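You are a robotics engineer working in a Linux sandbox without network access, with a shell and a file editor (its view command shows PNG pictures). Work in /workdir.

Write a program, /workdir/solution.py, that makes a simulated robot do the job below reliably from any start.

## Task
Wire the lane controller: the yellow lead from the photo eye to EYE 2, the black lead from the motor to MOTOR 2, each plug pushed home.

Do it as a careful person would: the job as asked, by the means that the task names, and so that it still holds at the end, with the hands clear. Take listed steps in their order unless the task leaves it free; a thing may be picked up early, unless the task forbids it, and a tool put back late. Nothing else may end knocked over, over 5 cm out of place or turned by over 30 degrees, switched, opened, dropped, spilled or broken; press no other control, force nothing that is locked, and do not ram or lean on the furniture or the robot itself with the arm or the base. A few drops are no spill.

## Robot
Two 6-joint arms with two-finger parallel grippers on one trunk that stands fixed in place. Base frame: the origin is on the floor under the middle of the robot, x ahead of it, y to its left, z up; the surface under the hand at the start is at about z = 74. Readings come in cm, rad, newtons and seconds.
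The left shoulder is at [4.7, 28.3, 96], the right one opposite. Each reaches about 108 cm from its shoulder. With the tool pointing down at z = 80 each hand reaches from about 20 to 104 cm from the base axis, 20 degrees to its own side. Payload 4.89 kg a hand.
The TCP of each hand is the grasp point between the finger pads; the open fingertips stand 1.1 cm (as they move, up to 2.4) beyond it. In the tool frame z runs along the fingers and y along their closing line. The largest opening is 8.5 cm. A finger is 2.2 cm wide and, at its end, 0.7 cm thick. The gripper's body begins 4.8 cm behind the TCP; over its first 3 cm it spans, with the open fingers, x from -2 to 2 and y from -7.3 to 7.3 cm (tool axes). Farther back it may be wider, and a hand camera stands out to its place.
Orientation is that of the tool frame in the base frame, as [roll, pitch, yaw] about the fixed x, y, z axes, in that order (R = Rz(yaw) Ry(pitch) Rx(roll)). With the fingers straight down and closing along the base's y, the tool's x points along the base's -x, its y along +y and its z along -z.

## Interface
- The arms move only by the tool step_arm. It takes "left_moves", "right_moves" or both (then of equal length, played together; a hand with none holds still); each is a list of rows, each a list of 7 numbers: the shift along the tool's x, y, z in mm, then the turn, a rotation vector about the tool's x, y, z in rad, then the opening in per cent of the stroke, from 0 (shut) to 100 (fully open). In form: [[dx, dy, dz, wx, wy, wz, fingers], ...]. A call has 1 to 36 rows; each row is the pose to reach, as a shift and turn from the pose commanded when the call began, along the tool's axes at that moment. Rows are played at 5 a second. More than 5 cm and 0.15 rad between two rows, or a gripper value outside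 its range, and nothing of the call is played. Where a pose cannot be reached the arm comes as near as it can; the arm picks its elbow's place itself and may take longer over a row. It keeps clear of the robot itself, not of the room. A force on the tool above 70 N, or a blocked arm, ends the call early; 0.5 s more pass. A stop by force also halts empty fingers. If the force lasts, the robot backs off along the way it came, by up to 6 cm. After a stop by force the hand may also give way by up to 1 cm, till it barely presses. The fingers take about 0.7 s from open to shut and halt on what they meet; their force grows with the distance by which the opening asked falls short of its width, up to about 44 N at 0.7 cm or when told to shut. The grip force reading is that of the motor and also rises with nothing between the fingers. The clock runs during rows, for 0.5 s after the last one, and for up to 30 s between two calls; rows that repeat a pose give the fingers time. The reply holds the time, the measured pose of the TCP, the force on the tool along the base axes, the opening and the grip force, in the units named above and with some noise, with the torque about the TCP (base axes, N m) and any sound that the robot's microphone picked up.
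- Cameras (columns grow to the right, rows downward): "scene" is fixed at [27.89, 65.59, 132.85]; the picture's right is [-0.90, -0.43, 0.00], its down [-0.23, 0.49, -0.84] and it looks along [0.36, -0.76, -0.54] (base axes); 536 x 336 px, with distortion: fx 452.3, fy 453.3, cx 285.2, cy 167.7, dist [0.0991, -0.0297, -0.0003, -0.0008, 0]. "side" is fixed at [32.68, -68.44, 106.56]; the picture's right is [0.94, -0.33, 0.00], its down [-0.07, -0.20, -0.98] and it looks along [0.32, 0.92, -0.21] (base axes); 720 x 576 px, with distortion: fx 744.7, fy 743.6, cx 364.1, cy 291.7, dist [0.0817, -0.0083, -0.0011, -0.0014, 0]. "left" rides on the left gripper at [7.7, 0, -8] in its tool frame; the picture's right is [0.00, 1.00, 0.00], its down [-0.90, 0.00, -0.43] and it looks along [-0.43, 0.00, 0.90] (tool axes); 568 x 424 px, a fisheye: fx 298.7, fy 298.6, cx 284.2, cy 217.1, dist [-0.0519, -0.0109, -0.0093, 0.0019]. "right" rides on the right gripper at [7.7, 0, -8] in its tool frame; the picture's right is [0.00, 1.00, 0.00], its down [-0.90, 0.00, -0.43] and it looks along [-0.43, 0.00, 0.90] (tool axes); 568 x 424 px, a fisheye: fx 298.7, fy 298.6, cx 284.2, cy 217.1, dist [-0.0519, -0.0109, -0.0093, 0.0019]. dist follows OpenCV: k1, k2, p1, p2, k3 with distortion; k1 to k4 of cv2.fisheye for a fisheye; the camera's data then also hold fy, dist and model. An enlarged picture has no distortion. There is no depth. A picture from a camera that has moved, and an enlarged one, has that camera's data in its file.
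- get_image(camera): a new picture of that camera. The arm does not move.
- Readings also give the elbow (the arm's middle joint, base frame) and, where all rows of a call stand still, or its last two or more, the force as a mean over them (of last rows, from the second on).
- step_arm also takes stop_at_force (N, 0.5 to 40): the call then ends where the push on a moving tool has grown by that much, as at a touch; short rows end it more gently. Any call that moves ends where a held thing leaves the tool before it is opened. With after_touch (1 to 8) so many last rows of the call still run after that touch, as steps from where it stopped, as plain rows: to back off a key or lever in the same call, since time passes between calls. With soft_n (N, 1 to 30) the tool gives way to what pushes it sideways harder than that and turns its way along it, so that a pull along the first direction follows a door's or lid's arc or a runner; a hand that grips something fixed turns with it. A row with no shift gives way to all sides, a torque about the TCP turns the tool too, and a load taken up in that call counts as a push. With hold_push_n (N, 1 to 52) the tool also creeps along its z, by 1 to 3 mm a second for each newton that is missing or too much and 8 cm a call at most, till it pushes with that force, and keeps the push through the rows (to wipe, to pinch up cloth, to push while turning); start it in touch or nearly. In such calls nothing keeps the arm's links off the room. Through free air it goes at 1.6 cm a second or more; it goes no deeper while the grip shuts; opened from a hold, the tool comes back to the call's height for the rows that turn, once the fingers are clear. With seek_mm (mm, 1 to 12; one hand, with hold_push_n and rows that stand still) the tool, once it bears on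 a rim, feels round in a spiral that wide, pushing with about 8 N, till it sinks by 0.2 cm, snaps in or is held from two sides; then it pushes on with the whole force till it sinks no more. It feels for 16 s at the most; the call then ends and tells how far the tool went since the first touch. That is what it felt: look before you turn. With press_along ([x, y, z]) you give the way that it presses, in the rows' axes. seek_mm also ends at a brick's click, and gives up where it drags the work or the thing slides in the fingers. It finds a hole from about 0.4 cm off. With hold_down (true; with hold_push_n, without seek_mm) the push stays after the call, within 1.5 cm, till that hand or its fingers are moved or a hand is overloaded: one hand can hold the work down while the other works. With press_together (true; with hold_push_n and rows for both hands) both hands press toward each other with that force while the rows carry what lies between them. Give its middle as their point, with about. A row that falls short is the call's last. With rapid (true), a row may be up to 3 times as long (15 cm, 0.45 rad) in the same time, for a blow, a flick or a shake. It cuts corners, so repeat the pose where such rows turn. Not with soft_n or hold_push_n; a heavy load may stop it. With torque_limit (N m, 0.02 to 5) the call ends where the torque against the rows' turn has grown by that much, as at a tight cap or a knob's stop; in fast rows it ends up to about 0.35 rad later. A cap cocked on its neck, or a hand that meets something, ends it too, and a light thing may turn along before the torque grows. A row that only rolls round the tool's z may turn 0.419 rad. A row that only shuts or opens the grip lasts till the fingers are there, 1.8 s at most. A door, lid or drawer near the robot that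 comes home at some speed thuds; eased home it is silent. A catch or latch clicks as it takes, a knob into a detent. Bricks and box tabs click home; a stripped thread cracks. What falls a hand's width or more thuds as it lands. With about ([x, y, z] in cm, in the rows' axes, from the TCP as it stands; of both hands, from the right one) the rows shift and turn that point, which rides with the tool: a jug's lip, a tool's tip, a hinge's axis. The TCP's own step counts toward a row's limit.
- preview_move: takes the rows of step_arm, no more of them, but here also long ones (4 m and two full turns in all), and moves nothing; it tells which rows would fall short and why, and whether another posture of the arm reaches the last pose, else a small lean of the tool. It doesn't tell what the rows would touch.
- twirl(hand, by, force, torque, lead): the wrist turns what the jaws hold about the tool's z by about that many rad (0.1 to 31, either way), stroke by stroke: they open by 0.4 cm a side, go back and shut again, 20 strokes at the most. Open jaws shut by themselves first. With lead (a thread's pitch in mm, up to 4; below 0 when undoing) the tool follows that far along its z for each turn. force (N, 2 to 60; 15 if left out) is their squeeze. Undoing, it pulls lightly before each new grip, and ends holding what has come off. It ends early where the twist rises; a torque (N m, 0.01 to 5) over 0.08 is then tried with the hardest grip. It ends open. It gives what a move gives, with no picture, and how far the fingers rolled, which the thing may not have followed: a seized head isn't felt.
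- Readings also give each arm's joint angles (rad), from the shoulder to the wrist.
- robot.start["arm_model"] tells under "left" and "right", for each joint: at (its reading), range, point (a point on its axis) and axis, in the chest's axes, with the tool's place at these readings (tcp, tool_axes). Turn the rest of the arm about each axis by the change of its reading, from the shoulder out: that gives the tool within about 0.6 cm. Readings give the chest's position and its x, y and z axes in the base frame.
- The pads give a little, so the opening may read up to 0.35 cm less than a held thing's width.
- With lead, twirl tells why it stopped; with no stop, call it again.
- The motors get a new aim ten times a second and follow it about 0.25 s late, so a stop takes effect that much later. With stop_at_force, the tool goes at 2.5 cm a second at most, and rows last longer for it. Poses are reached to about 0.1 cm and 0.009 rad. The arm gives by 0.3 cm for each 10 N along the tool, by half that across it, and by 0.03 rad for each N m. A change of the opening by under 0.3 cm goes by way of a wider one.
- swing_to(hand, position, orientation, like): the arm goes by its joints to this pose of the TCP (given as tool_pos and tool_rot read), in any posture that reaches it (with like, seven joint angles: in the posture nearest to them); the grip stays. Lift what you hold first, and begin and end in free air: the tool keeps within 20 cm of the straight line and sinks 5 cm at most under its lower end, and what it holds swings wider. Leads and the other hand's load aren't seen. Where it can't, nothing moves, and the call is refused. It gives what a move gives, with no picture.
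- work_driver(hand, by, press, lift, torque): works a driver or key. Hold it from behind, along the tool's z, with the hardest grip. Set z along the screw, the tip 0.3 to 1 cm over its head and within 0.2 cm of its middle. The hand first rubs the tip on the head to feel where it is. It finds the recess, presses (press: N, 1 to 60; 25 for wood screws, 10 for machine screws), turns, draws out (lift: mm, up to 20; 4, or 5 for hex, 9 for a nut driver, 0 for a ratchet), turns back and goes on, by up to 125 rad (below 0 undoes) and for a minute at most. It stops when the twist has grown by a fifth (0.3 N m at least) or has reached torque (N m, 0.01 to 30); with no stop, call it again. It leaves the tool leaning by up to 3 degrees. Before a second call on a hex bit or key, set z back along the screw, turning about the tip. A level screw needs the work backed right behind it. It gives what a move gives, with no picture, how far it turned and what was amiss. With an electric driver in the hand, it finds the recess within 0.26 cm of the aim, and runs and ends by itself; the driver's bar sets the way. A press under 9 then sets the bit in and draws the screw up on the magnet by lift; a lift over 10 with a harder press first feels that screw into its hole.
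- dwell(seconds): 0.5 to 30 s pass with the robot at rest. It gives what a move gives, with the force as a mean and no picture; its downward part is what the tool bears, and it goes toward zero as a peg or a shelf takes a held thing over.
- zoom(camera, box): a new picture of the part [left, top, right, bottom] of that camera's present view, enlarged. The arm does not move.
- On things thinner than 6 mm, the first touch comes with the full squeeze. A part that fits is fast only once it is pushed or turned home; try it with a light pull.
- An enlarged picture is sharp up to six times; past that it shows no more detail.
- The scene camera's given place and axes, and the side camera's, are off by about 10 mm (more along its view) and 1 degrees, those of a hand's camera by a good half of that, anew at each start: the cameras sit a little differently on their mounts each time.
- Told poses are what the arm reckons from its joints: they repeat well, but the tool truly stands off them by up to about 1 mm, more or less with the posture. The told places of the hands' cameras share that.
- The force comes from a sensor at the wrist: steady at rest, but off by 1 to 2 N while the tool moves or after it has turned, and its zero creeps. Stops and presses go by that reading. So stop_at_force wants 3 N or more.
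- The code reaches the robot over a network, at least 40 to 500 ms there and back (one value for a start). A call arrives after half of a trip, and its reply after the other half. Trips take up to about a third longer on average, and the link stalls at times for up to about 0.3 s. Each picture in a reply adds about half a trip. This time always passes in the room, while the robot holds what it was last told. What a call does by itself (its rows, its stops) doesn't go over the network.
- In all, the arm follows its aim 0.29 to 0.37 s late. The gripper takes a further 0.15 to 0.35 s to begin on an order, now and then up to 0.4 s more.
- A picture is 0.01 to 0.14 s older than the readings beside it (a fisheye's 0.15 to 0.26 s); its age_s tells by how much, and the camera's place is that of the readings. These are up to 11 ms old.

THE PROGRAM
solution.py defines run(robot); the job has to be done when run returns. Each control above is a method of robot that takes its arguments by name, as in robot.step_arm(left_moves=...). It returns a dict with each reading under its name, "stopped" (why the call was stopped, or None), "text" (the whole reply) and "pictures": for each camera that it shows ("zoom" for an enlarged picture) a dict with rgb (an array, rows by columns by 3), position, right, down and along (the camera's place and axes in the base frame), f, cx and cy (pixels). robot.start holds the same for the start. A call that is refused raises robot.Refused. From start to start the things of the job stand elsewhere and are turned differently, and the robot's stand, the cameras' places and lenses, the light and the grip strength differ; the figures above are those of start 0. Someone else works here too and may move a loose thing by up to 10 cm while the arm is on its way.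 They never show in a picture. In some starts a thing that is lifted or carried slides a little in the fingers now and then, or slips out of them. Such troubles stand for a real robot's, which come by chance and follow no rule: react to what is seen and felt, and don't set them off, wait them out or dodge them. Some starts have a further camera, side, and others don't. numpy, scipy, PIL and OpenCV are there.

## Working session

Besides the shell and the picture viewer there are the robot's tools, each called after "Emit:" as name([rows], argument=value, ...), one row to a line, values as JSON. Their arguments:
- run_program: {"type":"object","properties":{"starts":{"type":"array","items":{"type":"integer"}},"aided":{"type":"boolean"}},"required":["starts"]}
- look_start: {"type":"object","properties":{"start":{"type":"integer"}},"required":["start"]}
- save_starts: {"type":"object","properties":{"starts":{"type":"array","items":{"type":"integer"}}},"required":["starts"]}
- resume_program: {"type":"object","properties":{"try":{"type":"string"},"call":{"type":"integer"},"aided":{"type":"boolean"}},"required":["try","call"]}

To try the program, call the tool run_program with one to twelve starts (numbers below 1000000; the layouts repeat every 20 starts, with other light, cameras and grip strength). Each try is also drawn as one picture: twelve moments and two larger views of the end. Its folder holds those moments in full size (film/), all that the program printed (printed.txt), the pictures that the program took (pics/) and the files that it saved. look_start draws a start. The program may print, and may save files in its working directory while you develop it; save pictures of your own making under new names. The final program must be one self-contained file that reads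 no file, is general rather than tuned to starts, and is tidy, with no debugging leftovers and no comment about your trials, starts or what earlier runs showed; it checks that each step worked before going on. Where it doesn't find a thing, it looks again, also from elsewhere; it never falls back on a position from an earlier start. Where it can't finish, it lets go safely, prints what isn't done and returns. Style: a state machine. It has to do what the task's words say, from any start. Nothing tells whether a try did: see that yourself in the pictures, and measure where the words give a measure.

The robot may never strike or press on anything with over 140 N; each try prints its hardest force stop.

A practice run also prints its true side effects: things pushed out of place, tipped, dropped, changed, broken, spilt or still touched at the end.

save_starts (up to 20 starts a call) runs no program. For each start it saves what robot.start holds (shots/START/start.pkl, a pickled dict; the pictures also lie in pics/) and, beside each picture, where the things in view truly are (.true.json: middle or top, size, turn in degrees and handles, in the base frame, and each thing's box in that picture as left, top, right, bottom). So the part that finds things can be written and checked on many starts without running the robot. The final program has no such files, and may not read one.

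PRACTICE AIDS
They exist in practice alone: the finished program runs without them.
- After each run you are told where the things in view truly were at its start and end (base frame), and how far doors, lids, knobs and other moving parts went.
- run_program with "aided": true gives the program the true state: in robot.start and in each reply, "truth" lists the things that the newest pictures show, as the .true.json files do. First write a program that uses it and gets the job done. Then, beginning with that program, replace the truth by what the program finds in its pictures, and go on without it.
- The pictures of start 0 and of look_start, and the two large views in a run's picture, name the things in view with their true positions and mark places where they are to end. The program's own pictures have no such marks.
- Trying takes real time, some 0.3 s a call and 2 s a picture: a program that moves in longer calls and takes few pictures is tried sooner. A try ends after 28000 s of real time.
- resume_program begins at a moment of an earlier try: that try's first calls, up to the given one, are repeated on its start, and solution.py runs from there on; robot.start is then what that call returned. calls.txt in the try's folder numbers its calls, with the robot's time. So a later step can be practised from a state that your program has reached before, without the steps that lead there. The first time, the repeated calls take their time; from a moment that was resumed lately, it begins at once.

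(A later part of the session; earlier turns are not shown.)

```bash
cd /workdir && sed -n 800,1181p main.py
```

```text
                self.travel(hand.facing(middle([0, aside * hand.sign, 0]), heading, tilt * DEG, distance + farther))
                for socket in group:
                    sightings += self.sight(socket)
            if min(sum(s is socket for s, _, _ in sightings) for socket in sockets) < 2:
                continue
            trim, frames, misfit = adjust(sightings, sockets)
            if misfit.max() > 4:
                sightings = [s for s, error in zip(sightings, misfit) if error < max(4, 0.6 * misfit.max())]
                trim, frames, misfit = adjust(sightings, sockets)
            if misfit.max() > 4:
                continue
            hand.trim = trim
            for socket, frame in zip(sockets, frames):
                socket.frame = frame
            votes = [[read_digit(View(view.picture, camera_pose(view.picture) @ trim), port.frame)
                      for s, view, _ in sightings if s is port] for port in ports]
            twos = [v.count(2) - v.count(1) for v in votes]
            if twos[0] != twos[1]:
                port = ports[int(np.argmax(twos))]
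                device.name, port.name = self.NAMES[self.colour][0], self.NAMES[self.colour][1] + " 2"
                self.targets[self.colour] = [device, port]
                for socket in (device, port):
                    print(f"socket of {socket.name} at {socket.frame.p.round(2)}, "
                          f"heading {socket.frame.heading / DEG:.1f} deg")
                return self.choose
        raise GiveUp(f"the sockets for the {self.colour} lead could not be measured and read")

    def choose(self):
        """Pick the next socket to fill, in the task's order."""
        self.socket = None
        for colour in ("yellow", "black"):
            if colour not in self.targets:
                self.use(colour)
                return self.measure
            for socket in self.targets[colour]:
                if not socket.plugged and socket not in self.abandoned:
                    self.use(colour)
                    self.socket = socket
                    self.bench = socket.frame.p[2] - SOCKET_HEIGHT
                    return self.find
        return self.inspect

    # ---- states: one plug

    def count_round(self):
        self.rounds[self.socket] = self.rounds.get(self.socket, 0) + 1
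        if self.rounds[self.socket] > self.MAX_ROUNDS:
            raise GiveUp("too many tries")
        self.unchecked.update(socket for pair in self.targets.values() for socket in pair if socket.plugged)

    def partner(self):
        """The socket for the other end of the lead in hand."""
        return next(socket for socket in self.targets[self.colour] if socket is not self.socket)

    def loose_ends(self, middle):
        """The loose ends of this lead that are seen from where the hand stands."""
        hand, partner = self.hand, self.partner()
        in_the_way = self.housings() + self.seated_plugs() + finger_boxes(hand.pose(), hand.opening)
        self.overview = Overview(hand.look(), self.bench, in_the_way)
        wanted = 1 if partner.plugged else 2
        ends = []
        for spot in self.overview.spots(self.colour, middle)[:5]:
            if len(ends) < wanted and all(np.linalg.norm(spot - end.plug.p) > 1.5 for end in ends):
                plug, support = locate_plug(hand.zoom(spot, 5.5), self.colour, spot, self.bench)
                cable = self.overview.trace(self.colour, plug)
                if support > (0.5 if len(cable) * TRACE_STEP > 6 else 0.8):
                    ends.append(LeadEnd(cable, plug))
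        if len(ends) == wanted - 1:
            cable = ends[0].cable if ends else self.overview.trace(self.colour, partner.seat())
            if len(cable) * TRACE_STEP > 0.7 * CABLE_LENGTH:
                ends.append(LeadEnd(cable[::-1]))
        return ends

    def find(self):
        """Look for the end that goes into this socket, and see whether its plug can be taken as it lies."""
        self.count_round()
        hand, socket, partner = self.hand, self.socket, self.partner()
        middle = Pose((socket.frame.p + partner.frame.p) / 2, socket.frame.R)
        toward = socket.frame.p - partner.frame.p
        hand.opening = STROKE
        choices = []
        for back, aside, height in [(14, -3, 24), (5, -3, 21), (26, -3, 24), (10, -18, 22), (10, 12, 22)]:
            self.travel(tool_at(middle([-back, aside * hand.sign, height - SOCKET_HEIGHT]), middle.heading, 0))
            ends = self.loose_ends(middle)
            if ends:
                end = max(ends, key=lambda end: end.cable[0] @ toward)
                rank = (partner.plugged or len(ends) == 2, end.plug is not None)
                choices.append((rank, end, self.overview))
                if all(rank):
                    break
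        if not choices:
            print(f"no loose end of the {self.colour} lead in sight")
            return self.check
        _, end, self.overview = max(choices, key=lambda choice: choice[0])
        self.plug = end.plug
        if self.plug:
            print(f"{self.colour} plug for {socket.name} at {self.plug.p.round(2)}, "
                  f"heading {self.plug.heading / DEG:.0f} deg")
            if self.lies_free(self.plug) and self.rounds[socket] % 4:
                return self.grasp
        self.haul = self.plan_drag(end.cable)
        return self.drag if self.haul else self.grasp if self.plug else self.check

    def plan_grasp(self, plug):
        """Tool pose and opening with which the plug can be taken from above, or None."""
        level = Pose.at(np.r_[plug.p[:2], max(plug.p[2], self.bench + BODY[2])], plug.heading)
        plans = []
        for tilt, opening in itertools.product(np.array([15, 22, 29]) * DEG, (3.2, 2.6)):
            tool = level @ grip_for(tilt)
            way = [tool @ Pose([0, 0, -back]) for back in (0, 1.5, 3, 4.5)]
            if self.clearance(way, gripper_points(opening)) > 0.3:
                plans.append((tool, opening))
        return min(plans, key=lambda plan: self.overview.cluttered(plan[0], BODY[1], plan[1], plug), default=None)

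    def other_lead(self):
        return next(colour for colour in self.hands if colour != self.colour)

    def behind_wiring(self, point):
        """Would a plug be lifted over a lead already wired on its way from a point to the socket?"""
        way = np.linspace(point, np.r_[self.staging().p[:2], point[2]], 100)
        return (any(socket.plugged for socket in self.targets.get(self.other_lead(), []))
                and self.overview.crosses(self.other_lead(), way).any())

    def lies_free(self, plug):
        plan = self.plan_grasp(plug)
        return (plan is not None and not self.overview.cluttered(plan[0], BODY[1], plan[1], plug)
                and not self.behind_wiring(plug.p))

    def open_places(self):
        """Points before the socket where a plug would lie clear of the other lead, the nearest first."""
        around = Box(Pose(R=self.socket.frame.R), [-4, -3.5, 0], [3, 3.5, 0]).points(0.4)
        offsets = sorted(itertools.product((-10.5, -13, -16, -19), (0, -3, 3, -6, 6, -9, 9)), key=np.linalg.norm)
        places = [self.socket.frame([x, y, BODY[2] - SOCKET_HEIGHT]) for x, y in offsets]
        return [place for place in places if not self.behind_wiring(place)
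                and not self.overview.crosses(self.other_lead(), place + around).any()] or places

    def plan_drag(self, cable):
        """Tool poses where the cable is pinched and where it is let go, so that its end comes into the open."""
        partner, points, places = self.partner(), gripper_points(CABLE_OPENING), self.open_places()
        usable = range(6, min(len(cable) - 3, int(0.6 * CABLE_LENGTH / TRACE_STEP)))
        for k in usable[::2]:
            tangent = cable[k - 3] - cable[k + 3]
            heading = (np.arctan2(tangent[1], tangent[0]) + np.pi / 2) % np.pi - np.pi / 2
            start = tool_at(np.r_[cable[k, :2], self.bench + FINGER_REACH], heading, 0)
            if (self.behind_wiring(cable[k]) or self.overview.cluttered(start, 0.6, CABLE_OPENING)
                    or self.clearance([start, start.shifted(UP * 2.5), start.shifted(UP * 5)], points) < 0.5):
                continue
            for place in places:
                shift = (place - cable[0] - 2.7 * self.socket.frame.R[:, 0]) * [1, 1, 0]
                stop = start.shifted(shift)
                taut = partner.plugged and np.linalg.norm(stop.p - partner.frame.p) > CABLE_LENGTH - k * TRACE_STEP
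                if (np.linalg.norm(shift) > 4 and shift @ (cable[k] - cable[0]) > 0 and not taut
                        and self.clearance(between(start, stop, 2, 1), points) > 0.5):
                    return start, stop
        return None

    def drag(self):
        """Draw an end that is hard to get at into the open by its cable."""
        hand, (start, stop) = self.hand, self.haul
        print(f"drawing the {self.colour} lead into the open")
        hand.opening = CABLE_OPENING
        self.travel(start.shifted(UP * 5))
        hand.move(start.shifted(UP * 0.8), start.shifted(-UP * 0.4), step=0.3, stop_at_force=4)
        above = hand.aim.p[2] - start.p[2] + 0.1
        if above < 0.6:
            hand.play([start.shifted(UP * above)] * 2)
            hand.set_fingers(0)
            lifted = [Pose(start.p + share * (stop.p - start.p) + UP * 2, start.R) for share in (0.25, 0.85)]
            if not hand.move(*lifted, stop.shifted(UP * (above + 0.2)), step=1.0, stop_at_force=6):
                hand.move(hand.aim.shifted(UP * (stop.p[2] + 0.4 - hand.aim.p[2])), step=0.5, stop_at_force=4)
        self.let_go()
        return self.find

    def grasp(self):
        """Go over the plug, make sure that it still lies there, and take it."""
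        hand = self.hand
        plan = self.plan_grasp(self.plug)
        if plan is None:
            print("no room to take the plug")
            return self.find
        tool, hand.opening = plan
        self.travel(tool @ Pose([0, 0, -4.5]))
        plug, support = fit_lying(hand.zoom(self.plug.p, 3.6), self.colour, self.plug, NEAR_SLACK)
        if support < 0.45:
            print("the plug is not where it was")
            return self.find
        self.plug = plug
        tool, hand.opening = self.plan_grasp(plug) or plan
        hand.move(tool @ Pose([0, 0, -2.5]), tool, stop_at_force=6)
        hand.set_fingers(0)
        width = float(hand.reading("width"))
        if abs(width - 2 * BODY[2]) < 0.09:
            return self.topple
        tool = hand.pose()
        grip = tool.inv() @ plug
        self.held = Pose(grip.p * [1, 0, 1], grip.R)
        plug, support = locate_gripped(self.view_of_grip(), self.colour, tool, tool @ self.held)
        if abs(width - 2 * BODY[1]) > 0.2 or support < 0.45:
            print(f"the fingers closed to {width:.2f} cm and do not hold the plug properly")
            self.let_go()
            return self.find
        self.held = tool.inv() @ plug
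        self.misses = 0
        return self.carry

    def view_of_grip(self):
        return self.hand.zoom((self.hand.pose() @ self.held)([-0.4, 0, 0]), 2.9)

    def topple(self):
        """Tip a plug that lies on its side over, with a finger against its upper edge."""
        print("the plug lies on its side")
        hand, opening = self.hand, 4.6
        hand.set_fingers(3.2)
        hand.move(hand.aim.shifted(UP * 2), step=1.0)
        hand.opening = opening
        tool = tool_at(np.r_[self.plug.p[:2], self.bench + 1.3 + FINGER_REACH], self.plug.heading, 0)
        tool = tool @ Pose([0.3, 0, 0])
        sweeps = [tool @ Pose([0, side * (opening / 2 - BODY[2] + 1.3), 0]) for side in (1, -1)]
        room = [self.clearance([tool, sweep], gripper_points(opening)) for sweep in sweeps]
        if max(room) > 0.2:
            sweep = sweeps[self.rounds[self.socket] % 2 if min(room) > 0.2 else int(np.argmax(room))]
            hand.move(tool.shifted(UP * 1.5), tool, sweep, step=0.3, stop_at_force=5)
        hand.move(hand.aim.shifted(UP * 5))
        return self.find

    def holding(self):
        return 1.3 < self.hand.reading("width") < 2.1

    def let_go(self):
        hand = self.hand
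        hand.set_fingers(3.2)
        self.held = None
        hand.move(hand.aim @ Pose([0, 0, -5.5]), step=1.5)

    def lost(self):
        print("the plug left the fingers")
        self.let_go()
        return self.check

    def staging(self):
        return self.socket.seat(TIP_LENGTH[self.colour] + STAGING_GAP)

    def carry(self):
        """Lift the plug and bring it in front of its socket."""
        hand, goal = self.hand, self.staging()
        start, grip = hand.aim @ self.held, self.held.inv()
        points = np.vstack([gripper_points(1.8), self.held(Box(Pose(), [-2.7, -0.9, -0.8], [2.8, 0.9, 0.8]).points())])
        local = self.socket.frame.inv()(start.p)
        ways = []
        for lift in (0, 3, 6, 10):
            raised = start.shifted(UP * (goal.p[2] + lift - start.p[2]))
            backed = raised.shifted(self.socket.frame.R[:, 0] * min(0, -STAGING_GAP - local[0]))
            stations = [raised, backed, goal.shifted(UP * lift), goal]
            way = [pose @ grip for a, b in zip(stations, stations[1:]) for pose in between(a, b, 1.5, 0.15)]
            room = self.clearance(way, points)
            ways.append((min(room, 1.0, self.clearance([raised @ grip], points)) - 0.01 * lift, stations))
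        stations = max(ways, key=lambda way: way[0])[1]
        hand.move(*[station @ grip for station in stations], step=1.6, turn=0.1)
        return self.align if self.holding() else self.lost

    def align(self):
        """See how the plug sits in the fingers."""
        tool = self.hand.pose()
        plug, support = locate_held(self.view_of_grip(), self.colour, tool, tool @ self.held)
        if support < 0.6:
            print("the plug is not seen well in the fingers")
            return self.set_down
        self.held = tool.inv() @ plug
        halfway = self.socket.seat(TIP_LENGTH[self.colour] / 2) @ self.held.inv()
        tilt = np.arcsin(halfway.R[:, 2] @ self.socket.frame.R[:, 0])
        if not -2 * DEG < tilt < 34 * DEG or self.clearance([halfway], gripper_points(2 * BODY[1])) < 0:
            print("the plug has shifted too far in the fingers")
            return self.set_down
        return self.insert

    def insert(self):
        """Line the tip up with the hole and push until the plug goes no further."""
        hand, socket, tip = self.hand, self.socket, TIP_LENGTH[self.colour]
        grip = self.held.inv()
        sideways, upward = [(0, 0), (0, 0), (0, 0.25), (0, -0.25), (0.25, 0), (-0.25, 0)][self.misses]
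        front = socket.seat(tip + 0.4) @ Pose([0, sideways, upward]) @ grip
        hand.move(socket.seat(tip + 2.5) @ grip, front, step=1.2, turn=0.05, stop_at_force=12)
        if not self.holding():
            return self.lost
        return self.push

    def push(self):
        hand, socket, tip = self.hand, self.socket, TIP_LENGTH[self.colour]
        inward = socket.frame.R[:, 0]
        gap, snapped, force = tip + 0.4, False, 0.0
        for _ in range(10):
            limit = 16.0 if gap > tip - 0.3 else 26.0
            advance = max(0.1, (limit - force) * ARM_GIVE)
            hand.play(between(hand.aim, hand.aim.shifted(inward * advance), 0.15, 0.1) + [hand.aim.shifted(inward * advance)] * 2)
            snapped = (snapped or hand.heard("snap")) and not hand.heard("pop")
            force = -hand.reading("contact_force") @ inward
            before, gap = gap, (socket.seat().p - (hand.pose() @ self.held).p) @ inward
            if before - gap < 0.04 and force > limit - 4 or gap < -0.6 or not self.holding():
                break
        print(f"pushed with {force:.0f} N to {gap:.2f} cm from home" + (", and it snapped in" if snapped else ""))
        if snapped or gap < tip - 0.45:
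            hand.play([hand.aim.shifted(-inward * max(0.0, force - 2) * ARM_GIVE)] * 2)
            self.let_go()
            return self.check
        self.misses += 1
        hand.move(hand.aim.shifted(-inward * (STAGING_GAP + 0.5)), step=1.2)
        if not self.holding():
            return self.lost
        return self.align if self.misses < 6 else self.set_down

    def set_down(self):
        """Lay the plug on the bench in front of its socket, to take it anew."""
        hand = self.hand
        rest = Pose(self.open_places()[0] + UP * 0.05, self.socket.frame.R) @ self.held.inv()
        hand.move(rest.shifted(UP * (hand.aim.p[2] - rest.p[2])), step=1.6, turn=0.1)
        hand.move(rest, step=0.5, stop_at_force=4)
        self.let_go()
        return self.find

    def gap_of(self, socket):
        """How far the plug in a socket stands short of home, as the camera sees it; None if there is none."""
        view = self.hand.zoom(socket.seat(0.4).p, 3.8)
        strength = edge_strength(view, socket.colour)
        start = max((socket.seat(gap) for gap in np.arange(0, 1.3, 0.1)), key=strength)
        plug, support = fit_plug(view, socket.colour, start, SEATED_SLACK)
        return (socket.seat().p - plug.p) @ socket.frame.R[:, 0] if support > 0.35 else None

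    def check(self):
        """Look at the socket: is the plug home?"""
        hand, socket = self.hand, self.socket
        self.travel(socket.seat() @ grip_for(GRIP_TILT) @ Pose([0, 0, -5.5]))
        gap = self.gap_of(socket)
        socket.plugged = gap is not None and gap < (0.25 if socket in self.pushed_again else 0.15)
        self.unchecked.discard(socket)
        if gap is None:
            print(f"no plug in {socket.name}")
            return self.find
        print(f"the plug in {socket.name} stands {gap:.2f} cm from home")
        return self.choose if socket.plugged else self.regrip

    def regrip(self):
        """Take hold of a plug that is only partly in."""
        self.count_round()
        hand, socket = self.hand, self.socket
        self.pushed_again.add(socket)
        plug = socket.seat(self.gap_of(socket) or 0.0)
        hand.opening = 3.2
        tool = plug @ grip_for(GRIP_TILT)
        hand.move(tool @ Pose([0, 0, -4]), tool, stop_at_force=6)
        hand.set_fingers(0)
        self.held = hand.pose().inv() @ plug
        return self.push

    # ---- states: the end

    def inspect(self):
        """Look again at each plug that a later step may have loosened."""
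        for colour in sorted(self.targets, key=lambda colour: colour != self.colour):
            for socket in self.targets[colour]:
                if socket in self.unchecked:
                    self.use(colour)
                    self.socket = socket
                    return self.check
        return self.finish

    def recover(self):
        self.abandoned.append(self.socket)
        if self.held:
            self.set_down()
        return self.choose

    def finish(self):
        for hand in self.hands.values():
            self.park(hand)
        for colour, (device, port) in self.NAMES.items():
            done = [s.name for s in self.targets.get(colour, []) if s.plugged]
            for name in (device, port + " 2"):
                print(f"{colour} plug in {name}: " + ("home" if name in done else "NOT DONE"))


def run(robot):
    Wiring(robot).run()
```

```bash
cd /workdir && cat footer.py faults.py; cat runs/013_start2000/log.txt | cut -c1-220 | head -230
```

```text
# ======== development wrapper
import pickle as _pk, time as _time, builtins as _bi
_N=[0]; _LOG=[]; _R=[None]; _F=[None]
def _log(*a,**k):
    _bi.print(*a,**k,file=_F[0]); _F[0].flush()
_QUIET=('socket of','pushed with','the plug in','yellow plug for','black plug for')
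def print(*a,**k):
    _log(*a,**k)
    t=' '.join(map(str,a))
    if not t.startswith(_QUIET) and not t.endswith(': home'): _bi.print('c%d'%_R[0].n,t)
def _draw(view,pose,tag,hidden=None):
    im=view.picture['rgb'][...,::-1].copy(); im=(255*(im/255.)**0.75).astype(np.uint8)
    if hidden is not None: im[hidden>0]//=2
    _,px,_n=plug_outline(view,pose,hidden)
    for u,v in px: cv2.circle(im,(int(round(u*8)),int(round(v*8))),8,(0,0,255),-1,cv2.LINE_AA,3)
    cv2.putText(im,tag,(5,42),0,0.7,(255,255,255),2); _N[0]+=1
    cv2.imwrite('dbg_%03d.jpg'%_N[0],im)
def _fmt(p): return '%s rpy %s'%(p.p.round(2),Rotation.from_matrix(p.R).as_euler('xyz',degrees=True).round(1))
def _truth(p):
    T=[t for t in (_R[0].truth or []) if 'plug' in t['name']]
    if not T: return ''
    t=min(T,key=lambda t:np.linalg.norm(np.array(t['centre'])-p.p)); c=np.array(t['centre'])
    return ' | true %s yaw %s tilt %s ft %s err %s'%(t['centre'],t['yaw']+90,t['tilt'],t['foot_top_z'],(p([0.05 if 'yellow' in t['name'] else -0.125,0,0])-c).round(2))
_depth=[0]
def _wrap(name):
    f=globals()[name]
    def g(view,colour,*a,**k):
        _depth[0]+=1; t=_time.process_time()
        try: r=f(view,colour,*a,**k)
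        finally: _depth[0]-=1
        if _depth[0]==0:
            hid=pad_mask(view,a[0],r[0]) if name in('locate_held','locate_gripped') else None
            _draw(view,r[0],'%d %s %.2f'%(_N[0]+1,name,r[1]),hid)
            ex=''
            if hid is not None:
                d=(a[1].inv()@r[0]).twist(); ex=' d %s %s'%(d[:3].round(2),np.degrees(d[3:]).round(1))
            _log('   #%d %s %s sup %.2f%s%s (%.1fs)'%(_N[0],name,_fmt(r[0]),r[1],ex,_truth(r[0]),_time.process_time()-t))
            _LOG.append((name,_N[0],view.picture,(view.pose.p,view.pose.R),colour,[(x.p,x.R) if isinstance(x,Pose) else x for x in a],(r[0].p,r[0].R),r[1],_R[0].truth))
        return r
    globals()[name]=g
for _n in('fit_plug','fit_lying','locate_plug','locate_held','locate_gripped'): _wrap(_n)
_adj=adjust
def adjust(s,k):
    r=_adj(s,k); t=r[0].twist(); _LOG.append(('adjust',[(k.index(a),v.picture['position'],c) for a,v,c in s])); _log('   adjust trim',t[:3].round(2),np.degrees(t[3:]).round(2),'misfit',r[2].round(1)); return r
_rd=read_digit
def read_digit(v,f):
    r=_rd(v,f); _log('   digit',f.p[1].round(1),r); return r
_tr=Overview.trace
def _trace(self,colour,plug):
    t=_time.process_time(); r=_tr(self,colour,plug); t=_time.process_time()-t
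    im=self.view.picture['rgb'][...,::-1].copy(); im[~self.usable]//=2; im[self.leads['black']]=(120,0,0); im[self.leads['yellow']]=(0,160,255)
    im=cv2.resize(im,None,fx=2,fy=2)
    for u,v in self.view.project(r): cv2.circle(im,(int(round((u*2+.5)*8)),int(round((v*2+.5)*8))),10,(0,0,255),-1,cv2.LINE_AA,3)
    _N[0]+=1; cv2.imwrite('dbg_%03d.jpg'%_N[0],im)
    _log('   #%d trace %.1f cm %s -> %s (%.2fs)'%(_N[0],len(r)*TRACE_STEP,r[0].round(1),r[-1].round(1),t)); return r
Overview.trace=_trace
class _Rob:
    def __init__(s,r): s.r=r; s.start=r.start; s.Refused=r.Refused; s.truth=r.start.get('truth'); s.n=0; s.t=0
    def __getattr__(s,n):
        def f(**k):
            r=getattr(s.r,n)(**k); s.n+=1; s.truth=r.get('truth',s.truth); s.t=r.get('time',s.t)
            if n=='step_arm':
                h='left' if 'left_moves' in k else 'right'
                ex=[l for l in r['text'].split('\n') if not l.startswith(('left','right','chest','time'))]
                F=np.array(r[h+'_contact_force'])
                if r['stopped'] or ex or np.linalg.norm(F)>4: _log('   call',s.n,h,r[h+'_tool_pos'],'F',F,'w',r[h+'_width'],r['stopped'],ex)
                if r['stopped']: _bi.print('c%d stopped:'%s.n,str(r['stopped'])[:100])
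            return r
        return f
def _state(name):
    f=getattr(Wiring,name)
    def g(self):
        _log('[%s] call %d t %.0f'%(name,_R[0].n,_R[0].t))
        if name=='drag': _log('   haul',_fmt(self.haul[0]),self.haul[1].p.round(1))
        return f(self)
    g.__name__=name; setattr(Wiring,name,g)
for _n in 'survey measure find grasp carry align insert push set_down check regrip inspect recover finish lost topple drag'.split():
    if hasattr(Wiring,_n): _state(_n)
def run(robot):
    np.set_printoptions(suppress=True,linewidth=200)
    _N[0]=0; _LOG.clear(); _R[0]=_Rob(robot); _F[0]=open('log.txt','w')
    try: Wiring(_R[0]).run()
    finally: _pk.dump(_LOG,open('fits.pkl','wb')); _F[0].close()


# ======== fault injection (development only)
_orig={n:getattr(Wiring,n) for n in 'grasp carry align insert push check inspect find'.split()}
_cnt={}
def _once(w,tag,n=1):
    k=(tag,w.socket.name); _cnt[k]=_cnt.get(k,0)+1; return _cnt[k]<=n
def _set(name):
    def deco(f): f.__name__=name; setattr(Wiring,name,f); return f
    return deco
def _mode(w): return int(round(w.targets['yellow'][1].frame.p[1]/5+0.3))%2
@_set('grasp')
def _g(w):
    if w.socket.name in FAULTS.get('side',()) and _once(w,'side'):
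        print('FAULT tip the plug onto its side')
        h=w.hand; h.opening=4.6
        t=tool_at(np.r_[w.plug.p[:2],w.bench+1.15+FINGER_REACH],w.plug.heading,0)@Pose([0.3,0,0])
        w.travel(t.shifted(UP*5)); h.move(t,t@Pose([0,2.3-0.9+1.45,0]),step=0.3,stop_at_force=6); h.move(h.aim.shifted(UP*5)); return w.find
    return _orig['grasp'](w)
@_set('align')
def _a(w):
    if w.socket.name in FAULTS.get('drop',()) and _once(w,'drop'):
        print('FAULT drop'); h=w.hand; h.move(h.aim.shifted(UP*2)); h.set_fingers(2.6); h.set_fingers(0); return w.lost if not w.holding() else w.align
    if w.socket.name in FAULTS.get('setdown',()) and _once(w,'setdown'):
        print('FAULT setdown'); return w.set_down
    return _orig['align'](w)
@_set('insert')
def _i(w):
    if w.socket.name in FAULTS.get('miss',()) and _once(w,'miss'):
        print('FAULT miss'); true=w.held; w.held=w.held@Pose([0,0,0.5]); r=_orig['insert'](w); r=r(); w.held=true if w.held else None; return r
    if w.socket.name in FAULTS.get('half',()) and _once(w,'half'):
        print('FAULT half'); _orig['insert'](w); h=w.hand
        h.move(w.socket.seat(0.2)@w.held.inv(),step=0.2,stop_at_force=20); h.play([h.pose()]*2); w.let_go(); return w.check
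    return _orig['insert'](w)
@_set('inspect')
def _n(w):
    if FAULTS.get('pull') and not _cnt.get('pull'):
        _cnt['pull']=1; print('FAULT pull'); w.use('yellow'); s=w.targets['yellow'][1]; h=w.hand; h.opening=3.2
        t=s.seat()@grip_for(GRIP_TILT); w.travel(t@Pose([0,0,-5])); h.move(t); h.set_fingers(0); h.move(t.shifted([-3,0,0]),step=0.5); w.let_go(); w.unchecked.add(s)
    return _orig['inspect'](w)
_run=run
def run(robot):
    _cnt.clear(); _run(robot)
[survey] call 0 t 0
[measure] call 6 t 10
   adjust trim [-0.34  0.04  0.38] [0.24 0.29 0.03] misfit [0.5 0.5 0.2 0.4 0.3 0.3 0.4 0.8 0.5 1.  0.8]
   digit 8.5 2
   digit 8.5 2
   digit 8.5 2
   digit 8.5 2
   digit 13.9 1
   digit 13.9 1
   digit 13.9 1
   digit 13.9 1
socket of the photo eye at [74.01 28.94 78.1 ], heading -0.0 deg
socket of EYE 2 at [73.98  8.46 78.14], heading 0.0 deg
[find] call 23 t 29
   #1 locate_plug [63.43 21.   74.84] rpy [  0.9  -0.1 -29.3] sup 0.94 | true [63.5, 21.1, 74.8] yaw -29.0 tilt 90 ft [74.0, 75.6] err [-0.03 -0.12  0.04] (0.1s)
   #2 trace 35.5 cm [61.2 22.4 74.3] -> [54.4  7.7 74.3] (0.14s)
   #3 locate_plug [55.61  7.05 74.87] rpy [ -0.4  -0.2 -29.1] sup 0.96 | true [55.6, 7.1, 74.8] yaw -29.0 tilt 90 ft [74.0, 75.6] err [ 0.05 -0.07  0.07] (0.1s)
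   #4 trace 35.5 cm [53.3  8.2 74.3] -> [62.3 21.9 74.3] (0.14s)
yellow plug for the photo eye at [63.43 21.   74.84], heading -29 deg
FAULT tip the plug onto its side
[find] call 30 t 44
   #5 locate_plug [63.88 21.96 74.86] rpy [  0.3   0.  -25.2] sup 0.97 | true [63.9, 22.0, 74.8] yaw -25.0 tilt 90 ft [74.0, 75.6] err [ 0.03 -0.06  0.06] (0.2s)
   #6 trace 35.5 cm [61.6 23.2 74.3] -> [54.3  7.7 74.3] (0.15s)
   #7 locate_plug [55.59  7.06 74.87] rpy [ -0.3  -0.2 -29.1] sup 0.96 | true [55.6, 7.1, 74.8] yaw -29.0 tilt 90 ft [74.0, 75.6] err [ 0.03 -0.06  0.07] (0.1s)
   #8 trace 35.5 cm [53.2  8.3 74.3] -> [62.6 22.6 74.3] (0.14s)
yellow plug for the photo eye at [63.88 21.96 74.86], heading -25 deg
[grasp] call 34 t 47
   #9 fit_lying [63.98 21.95 74.89] rpy [ -0.2   0.  -25.3] sup 0.98 | true [63.9, 22.0, 74.8] yaw -25.0 tilt 90 ft [74.0, 75.6] err [ 0.13 -0.08  0.09] (0.1s)
   #10 locate_gripped [63.98 21.95 74.88] rpy [ -0.2   0.  -25.3] sup 0.95 d [-0.   -0.01 -0.  ] [-0.1  0.  -0. ] | true [63.9, 22.0, 74.8] yaw -25.0 tilt 90 ft [74.0, 75.6] err [ 0.13 -0.07  0.08] (0.2s)
[carry] call 39 t 57
[align] call 40 t 60
   #11 locate_held [63.74 28.99 78.13] rpy [-0.  -0.3 -0. ] sup 0.96 d [-0.01  0.02 -0.01] [ 0.  -0.1 -0.1] | true [63.7, 29.0, 78.1] yaw 0.0 tilt 90 ft [77.2, 78.9] err [ 0.09 -0.01  0.03] (0.6s)
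FAULT miss
[insert] call 41 t 60
[push] call 42 t 65
   call 44 left [70.79, 28.94, 79.79] F [-12.4   0.2   1.6] w 1.79 None []
   call 45 left [70.8, 28.94, 79.74] F [-15.1   0.7   2.2] w 1.79 None []
pushed with 15 N to 1.20 cm from home
[align] call 46 t 74
   #12 locate_held [63.93 28.97 77.62] rpy [-0.1 -0.2  0.1] sup 0.95 d [ 0.03 -0.04 -0.02] [-0.  -0.1  0.2] | true [63.9, 29.0, 77.6] yaw 0.0 tilt 90 ft [76.8, 78.4] err [ 0.08 -0.03  0.02] (0.6s)
[insert] call 47 t 74
[push] call 48 t 78
   call 50 left [71.08, 29.01, 80.23] F [-3.9 -0.6 -1.8] w 1.79 None []
   call 51 left [71.61, 28.98, 80.28] F [-10.8   0.4  -0.8] w 1.79 None []
   call 52 left [72.02, 28.99, 80.27] F [-10.   -0.2  -1.8] w 1.79 None ['heard: snap']
   call 53 left [72.05, 28.99, 80.28] F [-25.4   1.5   2.9] w 1.79 None []
pushed with 25 N to -0.06 cm from home, and it snapped in
   call 54 left [72.03, 28.99, 80.25] F [-5.4  0.5 -1.1] w 1.79 None []
[check] call 56 t 95
   #13 fit_plug [72.55 28.97 78.08] rpy [-0.   0.5  0.1] sup 0.85 | true [72.5, 29.0, 78.0] yaw 0.0 tilt 90 ft [77.2, 78.8] err [ 0.1  -0.03  0.08] (0.0s)
the plug in the photo eye stands -0.04 cm from home
[find] call 58 t 96
   #14 locate_plug [56.09  7.36 74.91] rpy [ -1.3  -0.2 -57.1] sup 0.92 | true [56.1, 7.4, 74.8] yaw -57.0 tilt 90 ft [74.0, 75.6] err [ 0.02 -0.08  0.11] (0.2s)
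   #15 trace 35.5 cm [54.7  9.5 74.4] -> [70.9 30.7 74.4] (0.15s)
yellow plug for EYE 2 at [56.09  7.36 74.91], heading -57 deg
[grasp] call 61 t 99
   #16 fit_lying [56.16  7.31 74.84] rpy [ -0.3   0.1 -57.1] sup 0.97 | true [56.1, 7.4, 74.8] yaw -57.0 tilt 90 ft [74.0, 75.6] err [ 0.09 -0.14  0.04] (0.0s)
   #17 locate_gripped [56.17  7.27 74.87] rpy [ -0.4  -0.  -56.9] sup 0.95 d [ 0.04 -0.01  0.02] [-0.  -0.1  0.2] | true [56.1, 7.4, 74.8] yaw -57.0 tilt 90 ft [74.0, 75.6] err [ 0.1  -0.18  0.07] (0.2s)
[carry] call 66 t 110
FAULT drop
[lost] call 70 t 120
the plug left the fingers
[check] call 72 t 125
   #18 fit_plug [71.37  8.45 78.14] rpy [-0.1  0.  -0. ] sup 0.14 | true [67.2, 11.9, 74.8] yaw -11.0 tilt 90 ft [74.0, 75.6] err [ 4.22 -3.45  3.34] (0.0s)
no plug in EYE 2
[find] call 74 t 127
   #19 locate_plug [67.13 11.84 74.87] rpy [ -0.2   0.4 -11.4] sup 0.94 | true [67.2, 11.9, 74.8] yaw -11.0 tilt 90 ft [74.0, 75.6] err [-0.02 -0.07  0.07] (0.1s)
   #20 trace 35.5 cm [64.7 12.3 74.4] -> [70.8 30.6 74.4] (0.15s)
yellow plug for EYE 2 at [67.13 11.84 74.87], heading -11 deg
[grasp] call 77 t 129
   #21 fit_lying [67.18 11.86 74.87] rpy [ -0.2   0.  -11.4] sup 0.97 | true [67.2, 11.9, 74.8] yaw -11.0 tilt 90 ft [74.0, 75.6] err [ 0.02 -0.05  0.07] (0.0s)
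   #22 locate_gripped [67.2  11.91 74.88] rpy [ -0.1  -0.2 -11.1] sup 0.95 d [ 0.02 -0.02  0.01] [ 0.1 -0.2  0.3] | true [67.2, 11.9, 74.8] yaw -11.0 tilt 90 ft [74.0, 75.6] err [0.05 0.   0.08] (0.2s)
[carry] call 82 t 139
[align] call 83 t 142
   #23 locate_held [63.72  8.54 78.17] rpy [-0. -0.  0.] sup 0.96 d [ 0.01  0.01 -0.01] [ 0.  -0.  -0.1] | true [63.7, 8.6, 78.1] yaw 0.0 tilt 90 ft [77.3, 78.9] err [ 0.07 -0.06  0.07] (0.6s)
FAULT half
[insert] call 84 t 142
   call 86 left [71.49, 8.5, 80.32] F [-7.2  0.3 -0.9] w 1.79 None []
[check] call 89 t 156
   #24 fit_plug [71.98  8.51 78.12] rpy [-0.1  1.  -0.3] sup 0.88 | true [72.0, 8.5, 78.0] yaw 0.0 tilt 89 ft [77.2, 78.9] err [0.03 0.01 0.12] (0.0s)
the plug in EYE 2 stands 0.49 cm from home
[regrip] call 91 t 157
   #25 fit_plug [71.98  8.5  78.12] rpy [-0.   1.  -0.3] sup 0.88 | true [72.0, 8.5, 78.0] yaw 0.0 tilt 89 ft [77.2, 78.9] err [ 0.03 -0.    0.12] (0.0s)
[push] call 94 t 164
   call 95 left [71.51, 8.5, 80.34] F [-11.5  -0.6   2.1] w 1.79 None []
   call 96 left [71.96, 8.48, 80.36] F [-11.   -0.3   1.8] w 1.79 None ['heard: snap']
   call 97 left [71.98, 8.48, 80.38] F [-24.5   0.8   5.4] w 1.79 None []
pushed with 24 N to -0.05 cm from home, and it snapped in
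   call 98 left [71.96, 8.49, 80.34] F [-5.3 -1.1  1.9] w 1.79 None []
[check] call 100 t 176
   #26 fit_plug [72.53  8.49 78.12] rpy [0.1 1.  0. ] sup 0.84 | true [72.5, 8.5, 78.0] yaw 0.0 tilt 89 ft [77.2, 78.9] err [ 0.08 -0.01  0.12] (0.0s)
the plug in EYE 2 stands -0.05 cm from home
[measure] call 103 t 181
   adjust trim [-0.31 -0.    0.02] [ 0.2  -0.3   0.04] misfit [0.1 0.7 0.3 0.1 0.2 0.4 0.2 0.4 0.3 0.9 1.2]
   digit 2.6 1
   digit 2.6 1
   digit 2.6 1
   digit 2.6 1
   digit -3.7 2
   digit -3.7 2
   digit -3.7 2
   digit -3.7 2
socket of the motor at [ 74.   -19.9   77.96], heading 0.1 deg
socket of MOTOR 2 at [73.97 -3.7  77.95], heading 0.2 deg
[find] call 120 t 202
   #27 locate_plug [67.76  0.01 74.78] rpy [-2.5  0.1 -0.6] sup 0.76 | true [67.7, -0.1, 74.8] yaw 0.0 tilt 90 ft [74.0, 75.6] err [-0.06  0.11 -0.02] (0.1s)
   #28 trace 35.5 cm [65.3  0.2 74.2] -> [ 64.6 -18.2  74.2] (0.13s)
   #29 locate_plug [ 67.78 -17.96  74.72] rpy [-0.4  0.7 -0.1] sup 0.86 | true [67.7, -18.1, 74.8] yaw 0.0 tilt 90 ft [74.0, 75.6] err [-0.04  0.14 -0.07] (0.1s)
   #30 trace 35.5 cm [ 65.3 -18.1  74.2] -> [64.6 -0.  74.2] (0.13s)
black plug for the motor at [ 67.78 -17.96  74.72], heading -0 deg
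[grasp] call 124 t 205
   #31 fit_lying [ 67.95 -17.95  74.6 ] rpy [-0.1 -1.6 -0.1] sup 0.92 | true [67.7, -18.1, 74.8] yaw 0.0 tilt 90 ft [74.0, 75.6] err [ 0.12  0.15 -0.21] (0.0s)
   #32 locate_gripped [ 67.98 -17.94  74.62] rpy [-0.1 -1.8 -0. ] sup 0.82 d [ 0.04 -0.01  0.02] [ 0.1 -0.2  0.1] | true [67.7, -18.0, 74.8] yaw 0.0 tilt 90 ft [74.0, 75.6] err [ 0.16  0.06 -0.19] (0.2s)
[carry] call 129 t 215
FAULT drop
[lost] call 133 t 225
the plug left the fingers
[check] call 135 t 230
   #33 fit_plug [ 72.13 -19.91  77.96] rpy [-0.  -0.   0.2] sup 0.03 | true [64.4, -20.4, 74.8] yaw -11.0 tilt 90 ft [74.0, 75.6] err [7.6  0.49 3.16] (0.0s)
no plug in the motor
[find] call 137 t 231
   #34 locate_plug [ 64.56 -20.35  74.73] rpy [ -0.2   0.6 -10.9] sup 0.84 | true [64.4, -20.4, 74.8] yaw -11.0 tilt 90 ft [74.0, 75.6] err [ 0.04  0.07 -0.07] (0.1s)
   #35 trace 35.5 cm [ 62.1 -20.   74.2] -> [64.7 -0.1 74.2] (0.14s)
   #36 locate_plug [67.75 -0.02 74.77] rpy [-1.9  0.2  1.4] sup 0.75 | true [67.7, -0.1, 74.8] yaw 2.0 tilt 90 ft [74.0, 75.6] err [-0.08  0.08 -0.03] (0.1s)
   #37 trace 35.5 cm [65.3  0.1 74.2] -> [ 61.5 -19.9  74.2] (0.14s)
black plug for the motor at [ 64.56 -20.35  74.73], heading -11 deg
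[grasp] call 141 t 234
   #38 fit_lying [ 64.72 -20.4   74.57] rpy [  0.1  -1.5 -11. ] sup 0.93 | true [64.4, -20.4, 74.8] yaw -11.0 tilt 90 ft [74.0, 75.6] err [ 0.2   0.02 -0.23] (0.1s)
   #39 locate_gripped [ 64.77 -20.35  74.6 ] rpy [ -0.2  -2.  -11. ] sup 0.83 d [0.04 0.04 0.03] [-0.2 -0.5  0.1] | true [64.4, -20.4, 74.8] yaw -11.0 tilt 90 ft [74.0, 75.6] err [ 0.25  0.07 -0.2 ] (0.1s)
[carry] call 146 t 244
[align] call 147 t 247
   #40 locate_held [ 63.9  -19.99  78.05] rpy [0.2 1.3 0.3] sup 0.93 d [-0.14 -0.06  0.12] [-0.   1.2  0.2] | true [63.7, -20.1, 78.2] yaw 0.0 tilt 88 ft [77.3, 79.1] err [ 0.08  0.1  -0.15] (0.5s)
FAULT miss
[insert] call 148 t 247
[push] call 149 t 252
   call 151 right [71.18, -19.89, 79.64] F [-12.2  -0.3   2.7] w 1.79 None []
   call 152 right [71.2, -19.88, 79.65] F [-16.2  -1.9   3.5] w 1.79 None []
pushed with 16 N to 0.84 cm from home
[align] call 153 t 260
   #41 locate_held [ 64.15 -19.92  77.46] rpy [0.2 0.1 0.1] sup 0.95 d [ 0.02  0.02 -0.  ] [ 0.   0.3 -0.2] | true [64.0, -20.0, 77.6] yaw 0.0 tilt 89 ft [76.7, 78.4] err [ 0.03  0.08 -0.14] (0.5s)
[insert] call 154 t 260
[push] call 155 t 265
   call 157 right [71.4, -19.91, 80.08] F [-5.1 -0.2  0.5] w 1.79 None []
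   call 158 right [71.92, -19.9, 80.09] F [-9.6  0.4  1.3] w 1.79 None []
   call 159 right [72.12, -19.9, 80.1] F [-20.1  -1.6   4. ] w 1.79 None ['heard: snap']
   call 160 right [72.12, -19.9, 80.11] F [-23.2  -1.5   4.4] w 1.79 None []
pushed with 23 N to -0.09 cm from home, and it snapped in
   call 161 right [72.1, -19.91, 80.08] F [-4.5  0.2  0.4] w 1.79 None []
[check] call 163 t 282
   #42 fit_plug [ 72.58 -19.9   77.96] rpy [-0.2 -1.9  0. ] sup 0.69 | true [72.4, -20.0, 78.0] yaw 0.0 tilt 89 ft [77.2, 78.9] err [ 0.05  0.1  -0.05] (0.0s)
the plug in the motor stands -0.08 cm from home
[find] call 165 t 283
   #43 locate_plug [67.84 -0.08 74.76] rpy [-2.   0.   6.7] sup 0.73 | true [67.8, -0.2, 74.8] yaw 7.0 tilt 90 ft [74.0, 75.6] err [-0.09  0.11 -0.04] (0.1s)
   #44 trace 35.5 cm [65.4 -0.2 74.2] -> [ 69.3 -21.2  74.2] (0.15s)
black plug for MOTOR 2 at [67.84 -0.08 74.76], heading 7 deg
FAULT tip the plug onto its side
[find] call 171 t 297
   #45 locate_plug [67.52  1.62 74.73] rpy [-0.   0.4 20.1] sup 0.71 | true [67.5, 1.5, 74.8] yaw 20.0 tilt 90 ft [74.0, 75.6] err [-0.1   0.07 -0.07] (0.1s)
   #46 trace 35.5 cm [65.2  0.9 74.2] -> [ 69.3 -21.2  74.2] (0.15s)
black plug for MOTOR 2 at [67.52  1.62 74.73], heading 20 deg
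[grasp] call 174 t 300
   #47 fit_lying [67.68  1.66 74.55] rpy [ 0.  -1.7 20. ] sup 0.93 | true [67.5, 1.5, 74.8] yaw 20.0 tilt 90 ft [74.0, 75.6] err [ 0.06  0.12 -0.26] (0.1s)
   #48 locate_gripped [67.72  1.64 74.61] rpy [-0.4 -2.  20.2] sup 0.80 d [ 0.03 -0.03  0.06] [-0.4 -0.3  0.2] | true [67.5, 1.4, 74.8] yaw 20.0 tilt 90 ft [74.0, 75.6] err [ 0.1  0.2 -0.2] (0.2s)
[carry] call 179 t 309
[align] call 180 t 313
   #49 locate_held [63.91 -3.72 78.08] rpy [-0.   1.5  0.2] sup 0.95 d [-0.08  0.01  0.14] [0.  1.5 0. ] | true [63.7, -3.8, 78.2] yaw 0.0 tilt 88 ft [77.3, 79.1] err [ 0.08  0.08 -0.11] (0.7s)
FAULT half
[insert] call 181 t 313
   call 183 right [71.49, -3.71, 80.07] F [-7.  -0.3  1.4] w 1.79 None []
[check] call 186 t 326
   #50 fit_plug [71.96 -3.72 77.92] rpy [0.3 0.3 0.3] sup 0.74 | true [71.8, -3.8, 78.0] yaw 0.0 tilt 89 ft [77.2, 78.9] err [ 0.04  0.08 -0.08] (0.0s)
the plug in MOTOR 2 stands 0.51 cm from home
[regrip] call 188 t 327
   #51 fit_plug [71.97 -3.71 77.92] rpy [0.1 0.4 0.3] sup 0.74 | true [71.8, -3.8, 78.0] yaw 0.0 tilt 89 ft [77.2, 78.9] err [ 0.04  0.09 -0.08] (0.0s)
[push] call 191 t 334
   call 192 right [71.45, -3.71, 80.12] F [-10.9  -2.9   2.2] w 1.79 None []
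   call 193 right [71.89, -3.7, 80.1] F [-12.6  -2.6   1.9] w 1.79 None ['heard: snap']
   call 194 right [71.91, -3.7, 80.11] F [-22.1  -2.6   3.7] w 1.79 None []
pushed with 22 N to -0.06 cm from home, and it snapped in
   call 195 right [71.89, -3.7, 80.09] F [-7.6 -1.9  1.1] w 1.79 None []
[check] call 197 t 346
   #52 fit_plug [72.58 -3.74 77.95] rpy [ 0.3 -1.7  0.3] sup 0.65 | true [72.4, -3.8, 78.0] yaw 0.0 tilt 89 ft [77.2, 78.8] err [ 0.05  0.06 -0.05] (0.0s)
the plug in MOTOR 2 stands -0.11 cm from home
FAULT pull
   call 204 left [68.93, 8.53, 80.25] F [0.  0.4 0. ] w 1.79 None ['heard: pop']
[inspect] call 206 t 366
[check] call 206 t 366
   #53 fit_plug [72.53 28.96 78.08] rpy [0.1 0.3 0.1] sup 0.85 | true [72.5, 29.0, 78.0] yaw 0.0 tilt 90 ft [77.2, 78.8] err [ 0.08 -0.04  0.08] (0.0s)
the plug in the photo eye stands -0.03 cm from home
[inspect] call 208 t 368
[check] call 208 t 368
   #54 fit_plug [71.35  8.46 78.14] rpy [-0.1 -0.   0.1] sup 0.13 | true [70.4, 10.3, 74.8] yaw -12.0 tilt 90 ft [74.0, 75.6] err [ 1.   -1.84  3.34] (0.0s)
no plug in EYE 2
[find] call 210 t 371
   #55 locate_plug [70.4  10.23 74.74] rpy [ -0.5  -0.1 -12.2] sup 0.99 | true [70.4, 10.3, 74.8] yaw -12.0 tilt 90 ft [74.0, 75.6] err [ 0.05 -0.08 -0.06] (0.2s)
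   #56 trace 35.5 cm [68.  10.7 74.2] -> [70.5 30.5 74.2] (0.15s)
yellow plug for EYE 2 at [70.4  10.23 74.74], heading -12 deg
[drag] call 213 t 374
   haul [65.11 11.35 76.33] rpy [-180.     0.   167.8] [57.8  9.1 76.3]
drawing the yellow lead into the open
   call 215 left [65.08, 11.4, 76.39] F [0.1 0.7 0.5] w 2.59 stopped in row 21 (left hand): the force on the tool changed by as much as was asked; the commanded pose now lies on the row's line, as far along as the tool g
[find] call 220 t 396
   #57 locate_plug [61.81  6.06 74.75] rpy [ -0.1  -0.2 -43.8] sup 0.99 | true [61.8, 6.1, 74.8] yaw -44.0 tilt 90 ft [74.0, 75.6] err [ 0.05 -0.08 -0.05] (0.2s)
   #58 trace 35.5 cm [60.   7.8 74.2] -> [70.6 30.5 74.2] (0.16s)
yellow plug for EYE 2 at [61.81  6.06 74.75], heading -44 deg
[drag] call 223 t 398
   haul [57.81  9.84 76.33] rpy [180.    0.  138.3] [58.6 16.5 76.3]
drawing the yellow lead into the open
   call 225 left [57.85, 9.83, 76.39] F [-0.2  0.   0.3] w 2.59 stopped in row 21 (left hand): the force on the tool changed by as much as was asked; the commanded pose now lies on the row's line, as far along as the too
[find] call 230 t 419
   #59 locate_plug [62.52 12.81 74.73] rpy [ -0.   -0.2 -29.3] sup 0.98 | true [62.5, 12.9, 74.8] yaw -29.0 tilt 90 ft [74.0, 75.6] err [ 0.07 -0.12 -0.07] (0.2s)
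   #60 trace 35.5 cm [60.3 14.1 74.2] -> [71.  30.6 74.2] (0.14s)
yellow plug for EYE 2 at [62.52 12.81 74.73], heading -29 deg
[drag] call 233 t 422
   haul [57.64 15.48 76.33] rpy [-180.     0.   154.3] [52.6  9.8 76.3]
drawing the yellow lead into the open
   call 235 left [57.7, 15.46, 76.37] F [0.2 0.  0.8] w 2.64 stopped in row 20 (left hand): the force on the tool changed by as much as was asked; the commanded pose now lies on the row's line, as far along as the tool g
[find] call 240 t 443
   #61 locate_plug [55.97  5.9  74.74] rpy [ -1.2  -0.1 -58.3] sup 0.97 | true [56.0, 6.0, 74.8] yaw -58.0 tilt 90 ft [74.0, 75.6] err [-0.   -0.14 -0.06] (0.1s)
   #62 trace 35.5 cm [54.6  8.1 74.2] -> [70.7 30.6 74.2] (0.15s)
yellow plug for EYE 2 at [55.97  5.9  74.74], heading -58 deg
[drag] call 243 t 445
   haul [53.02 10.62 76.33] rpy [180.    0.  121.6] [59.2 17.  76.3]
drawing the yellow lead into the open
   call 245 left [52.99, 10.63, 76.41] F [-0.6  0.   1.5] w 2.64 stopped in row 20 (left hand): the force on the tool changed by as much as was asked; the commanded pose now lies on the row's line, as far along as the to
[find] call 250 t 468
   #63 locate_plug [63.81 15.25 74.74] rpy [  2.1  -0.1 -12.4] sup 0.91 | true [63.8, 15.3, 74.8] yaw -13.0 tilt 90 ft [74.0, 75.6] err [ 0.06 -0.06 -0.06] (0.1s)
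   #64 trace 35.5 cm [61.3 15.8 74.2] -> [70.9 30.6 74.2] (0.13s)
yellow plug for EYE 2 at [63.81 15.25 74.74], heading -12 deg
[drag] call 253 t 471
```

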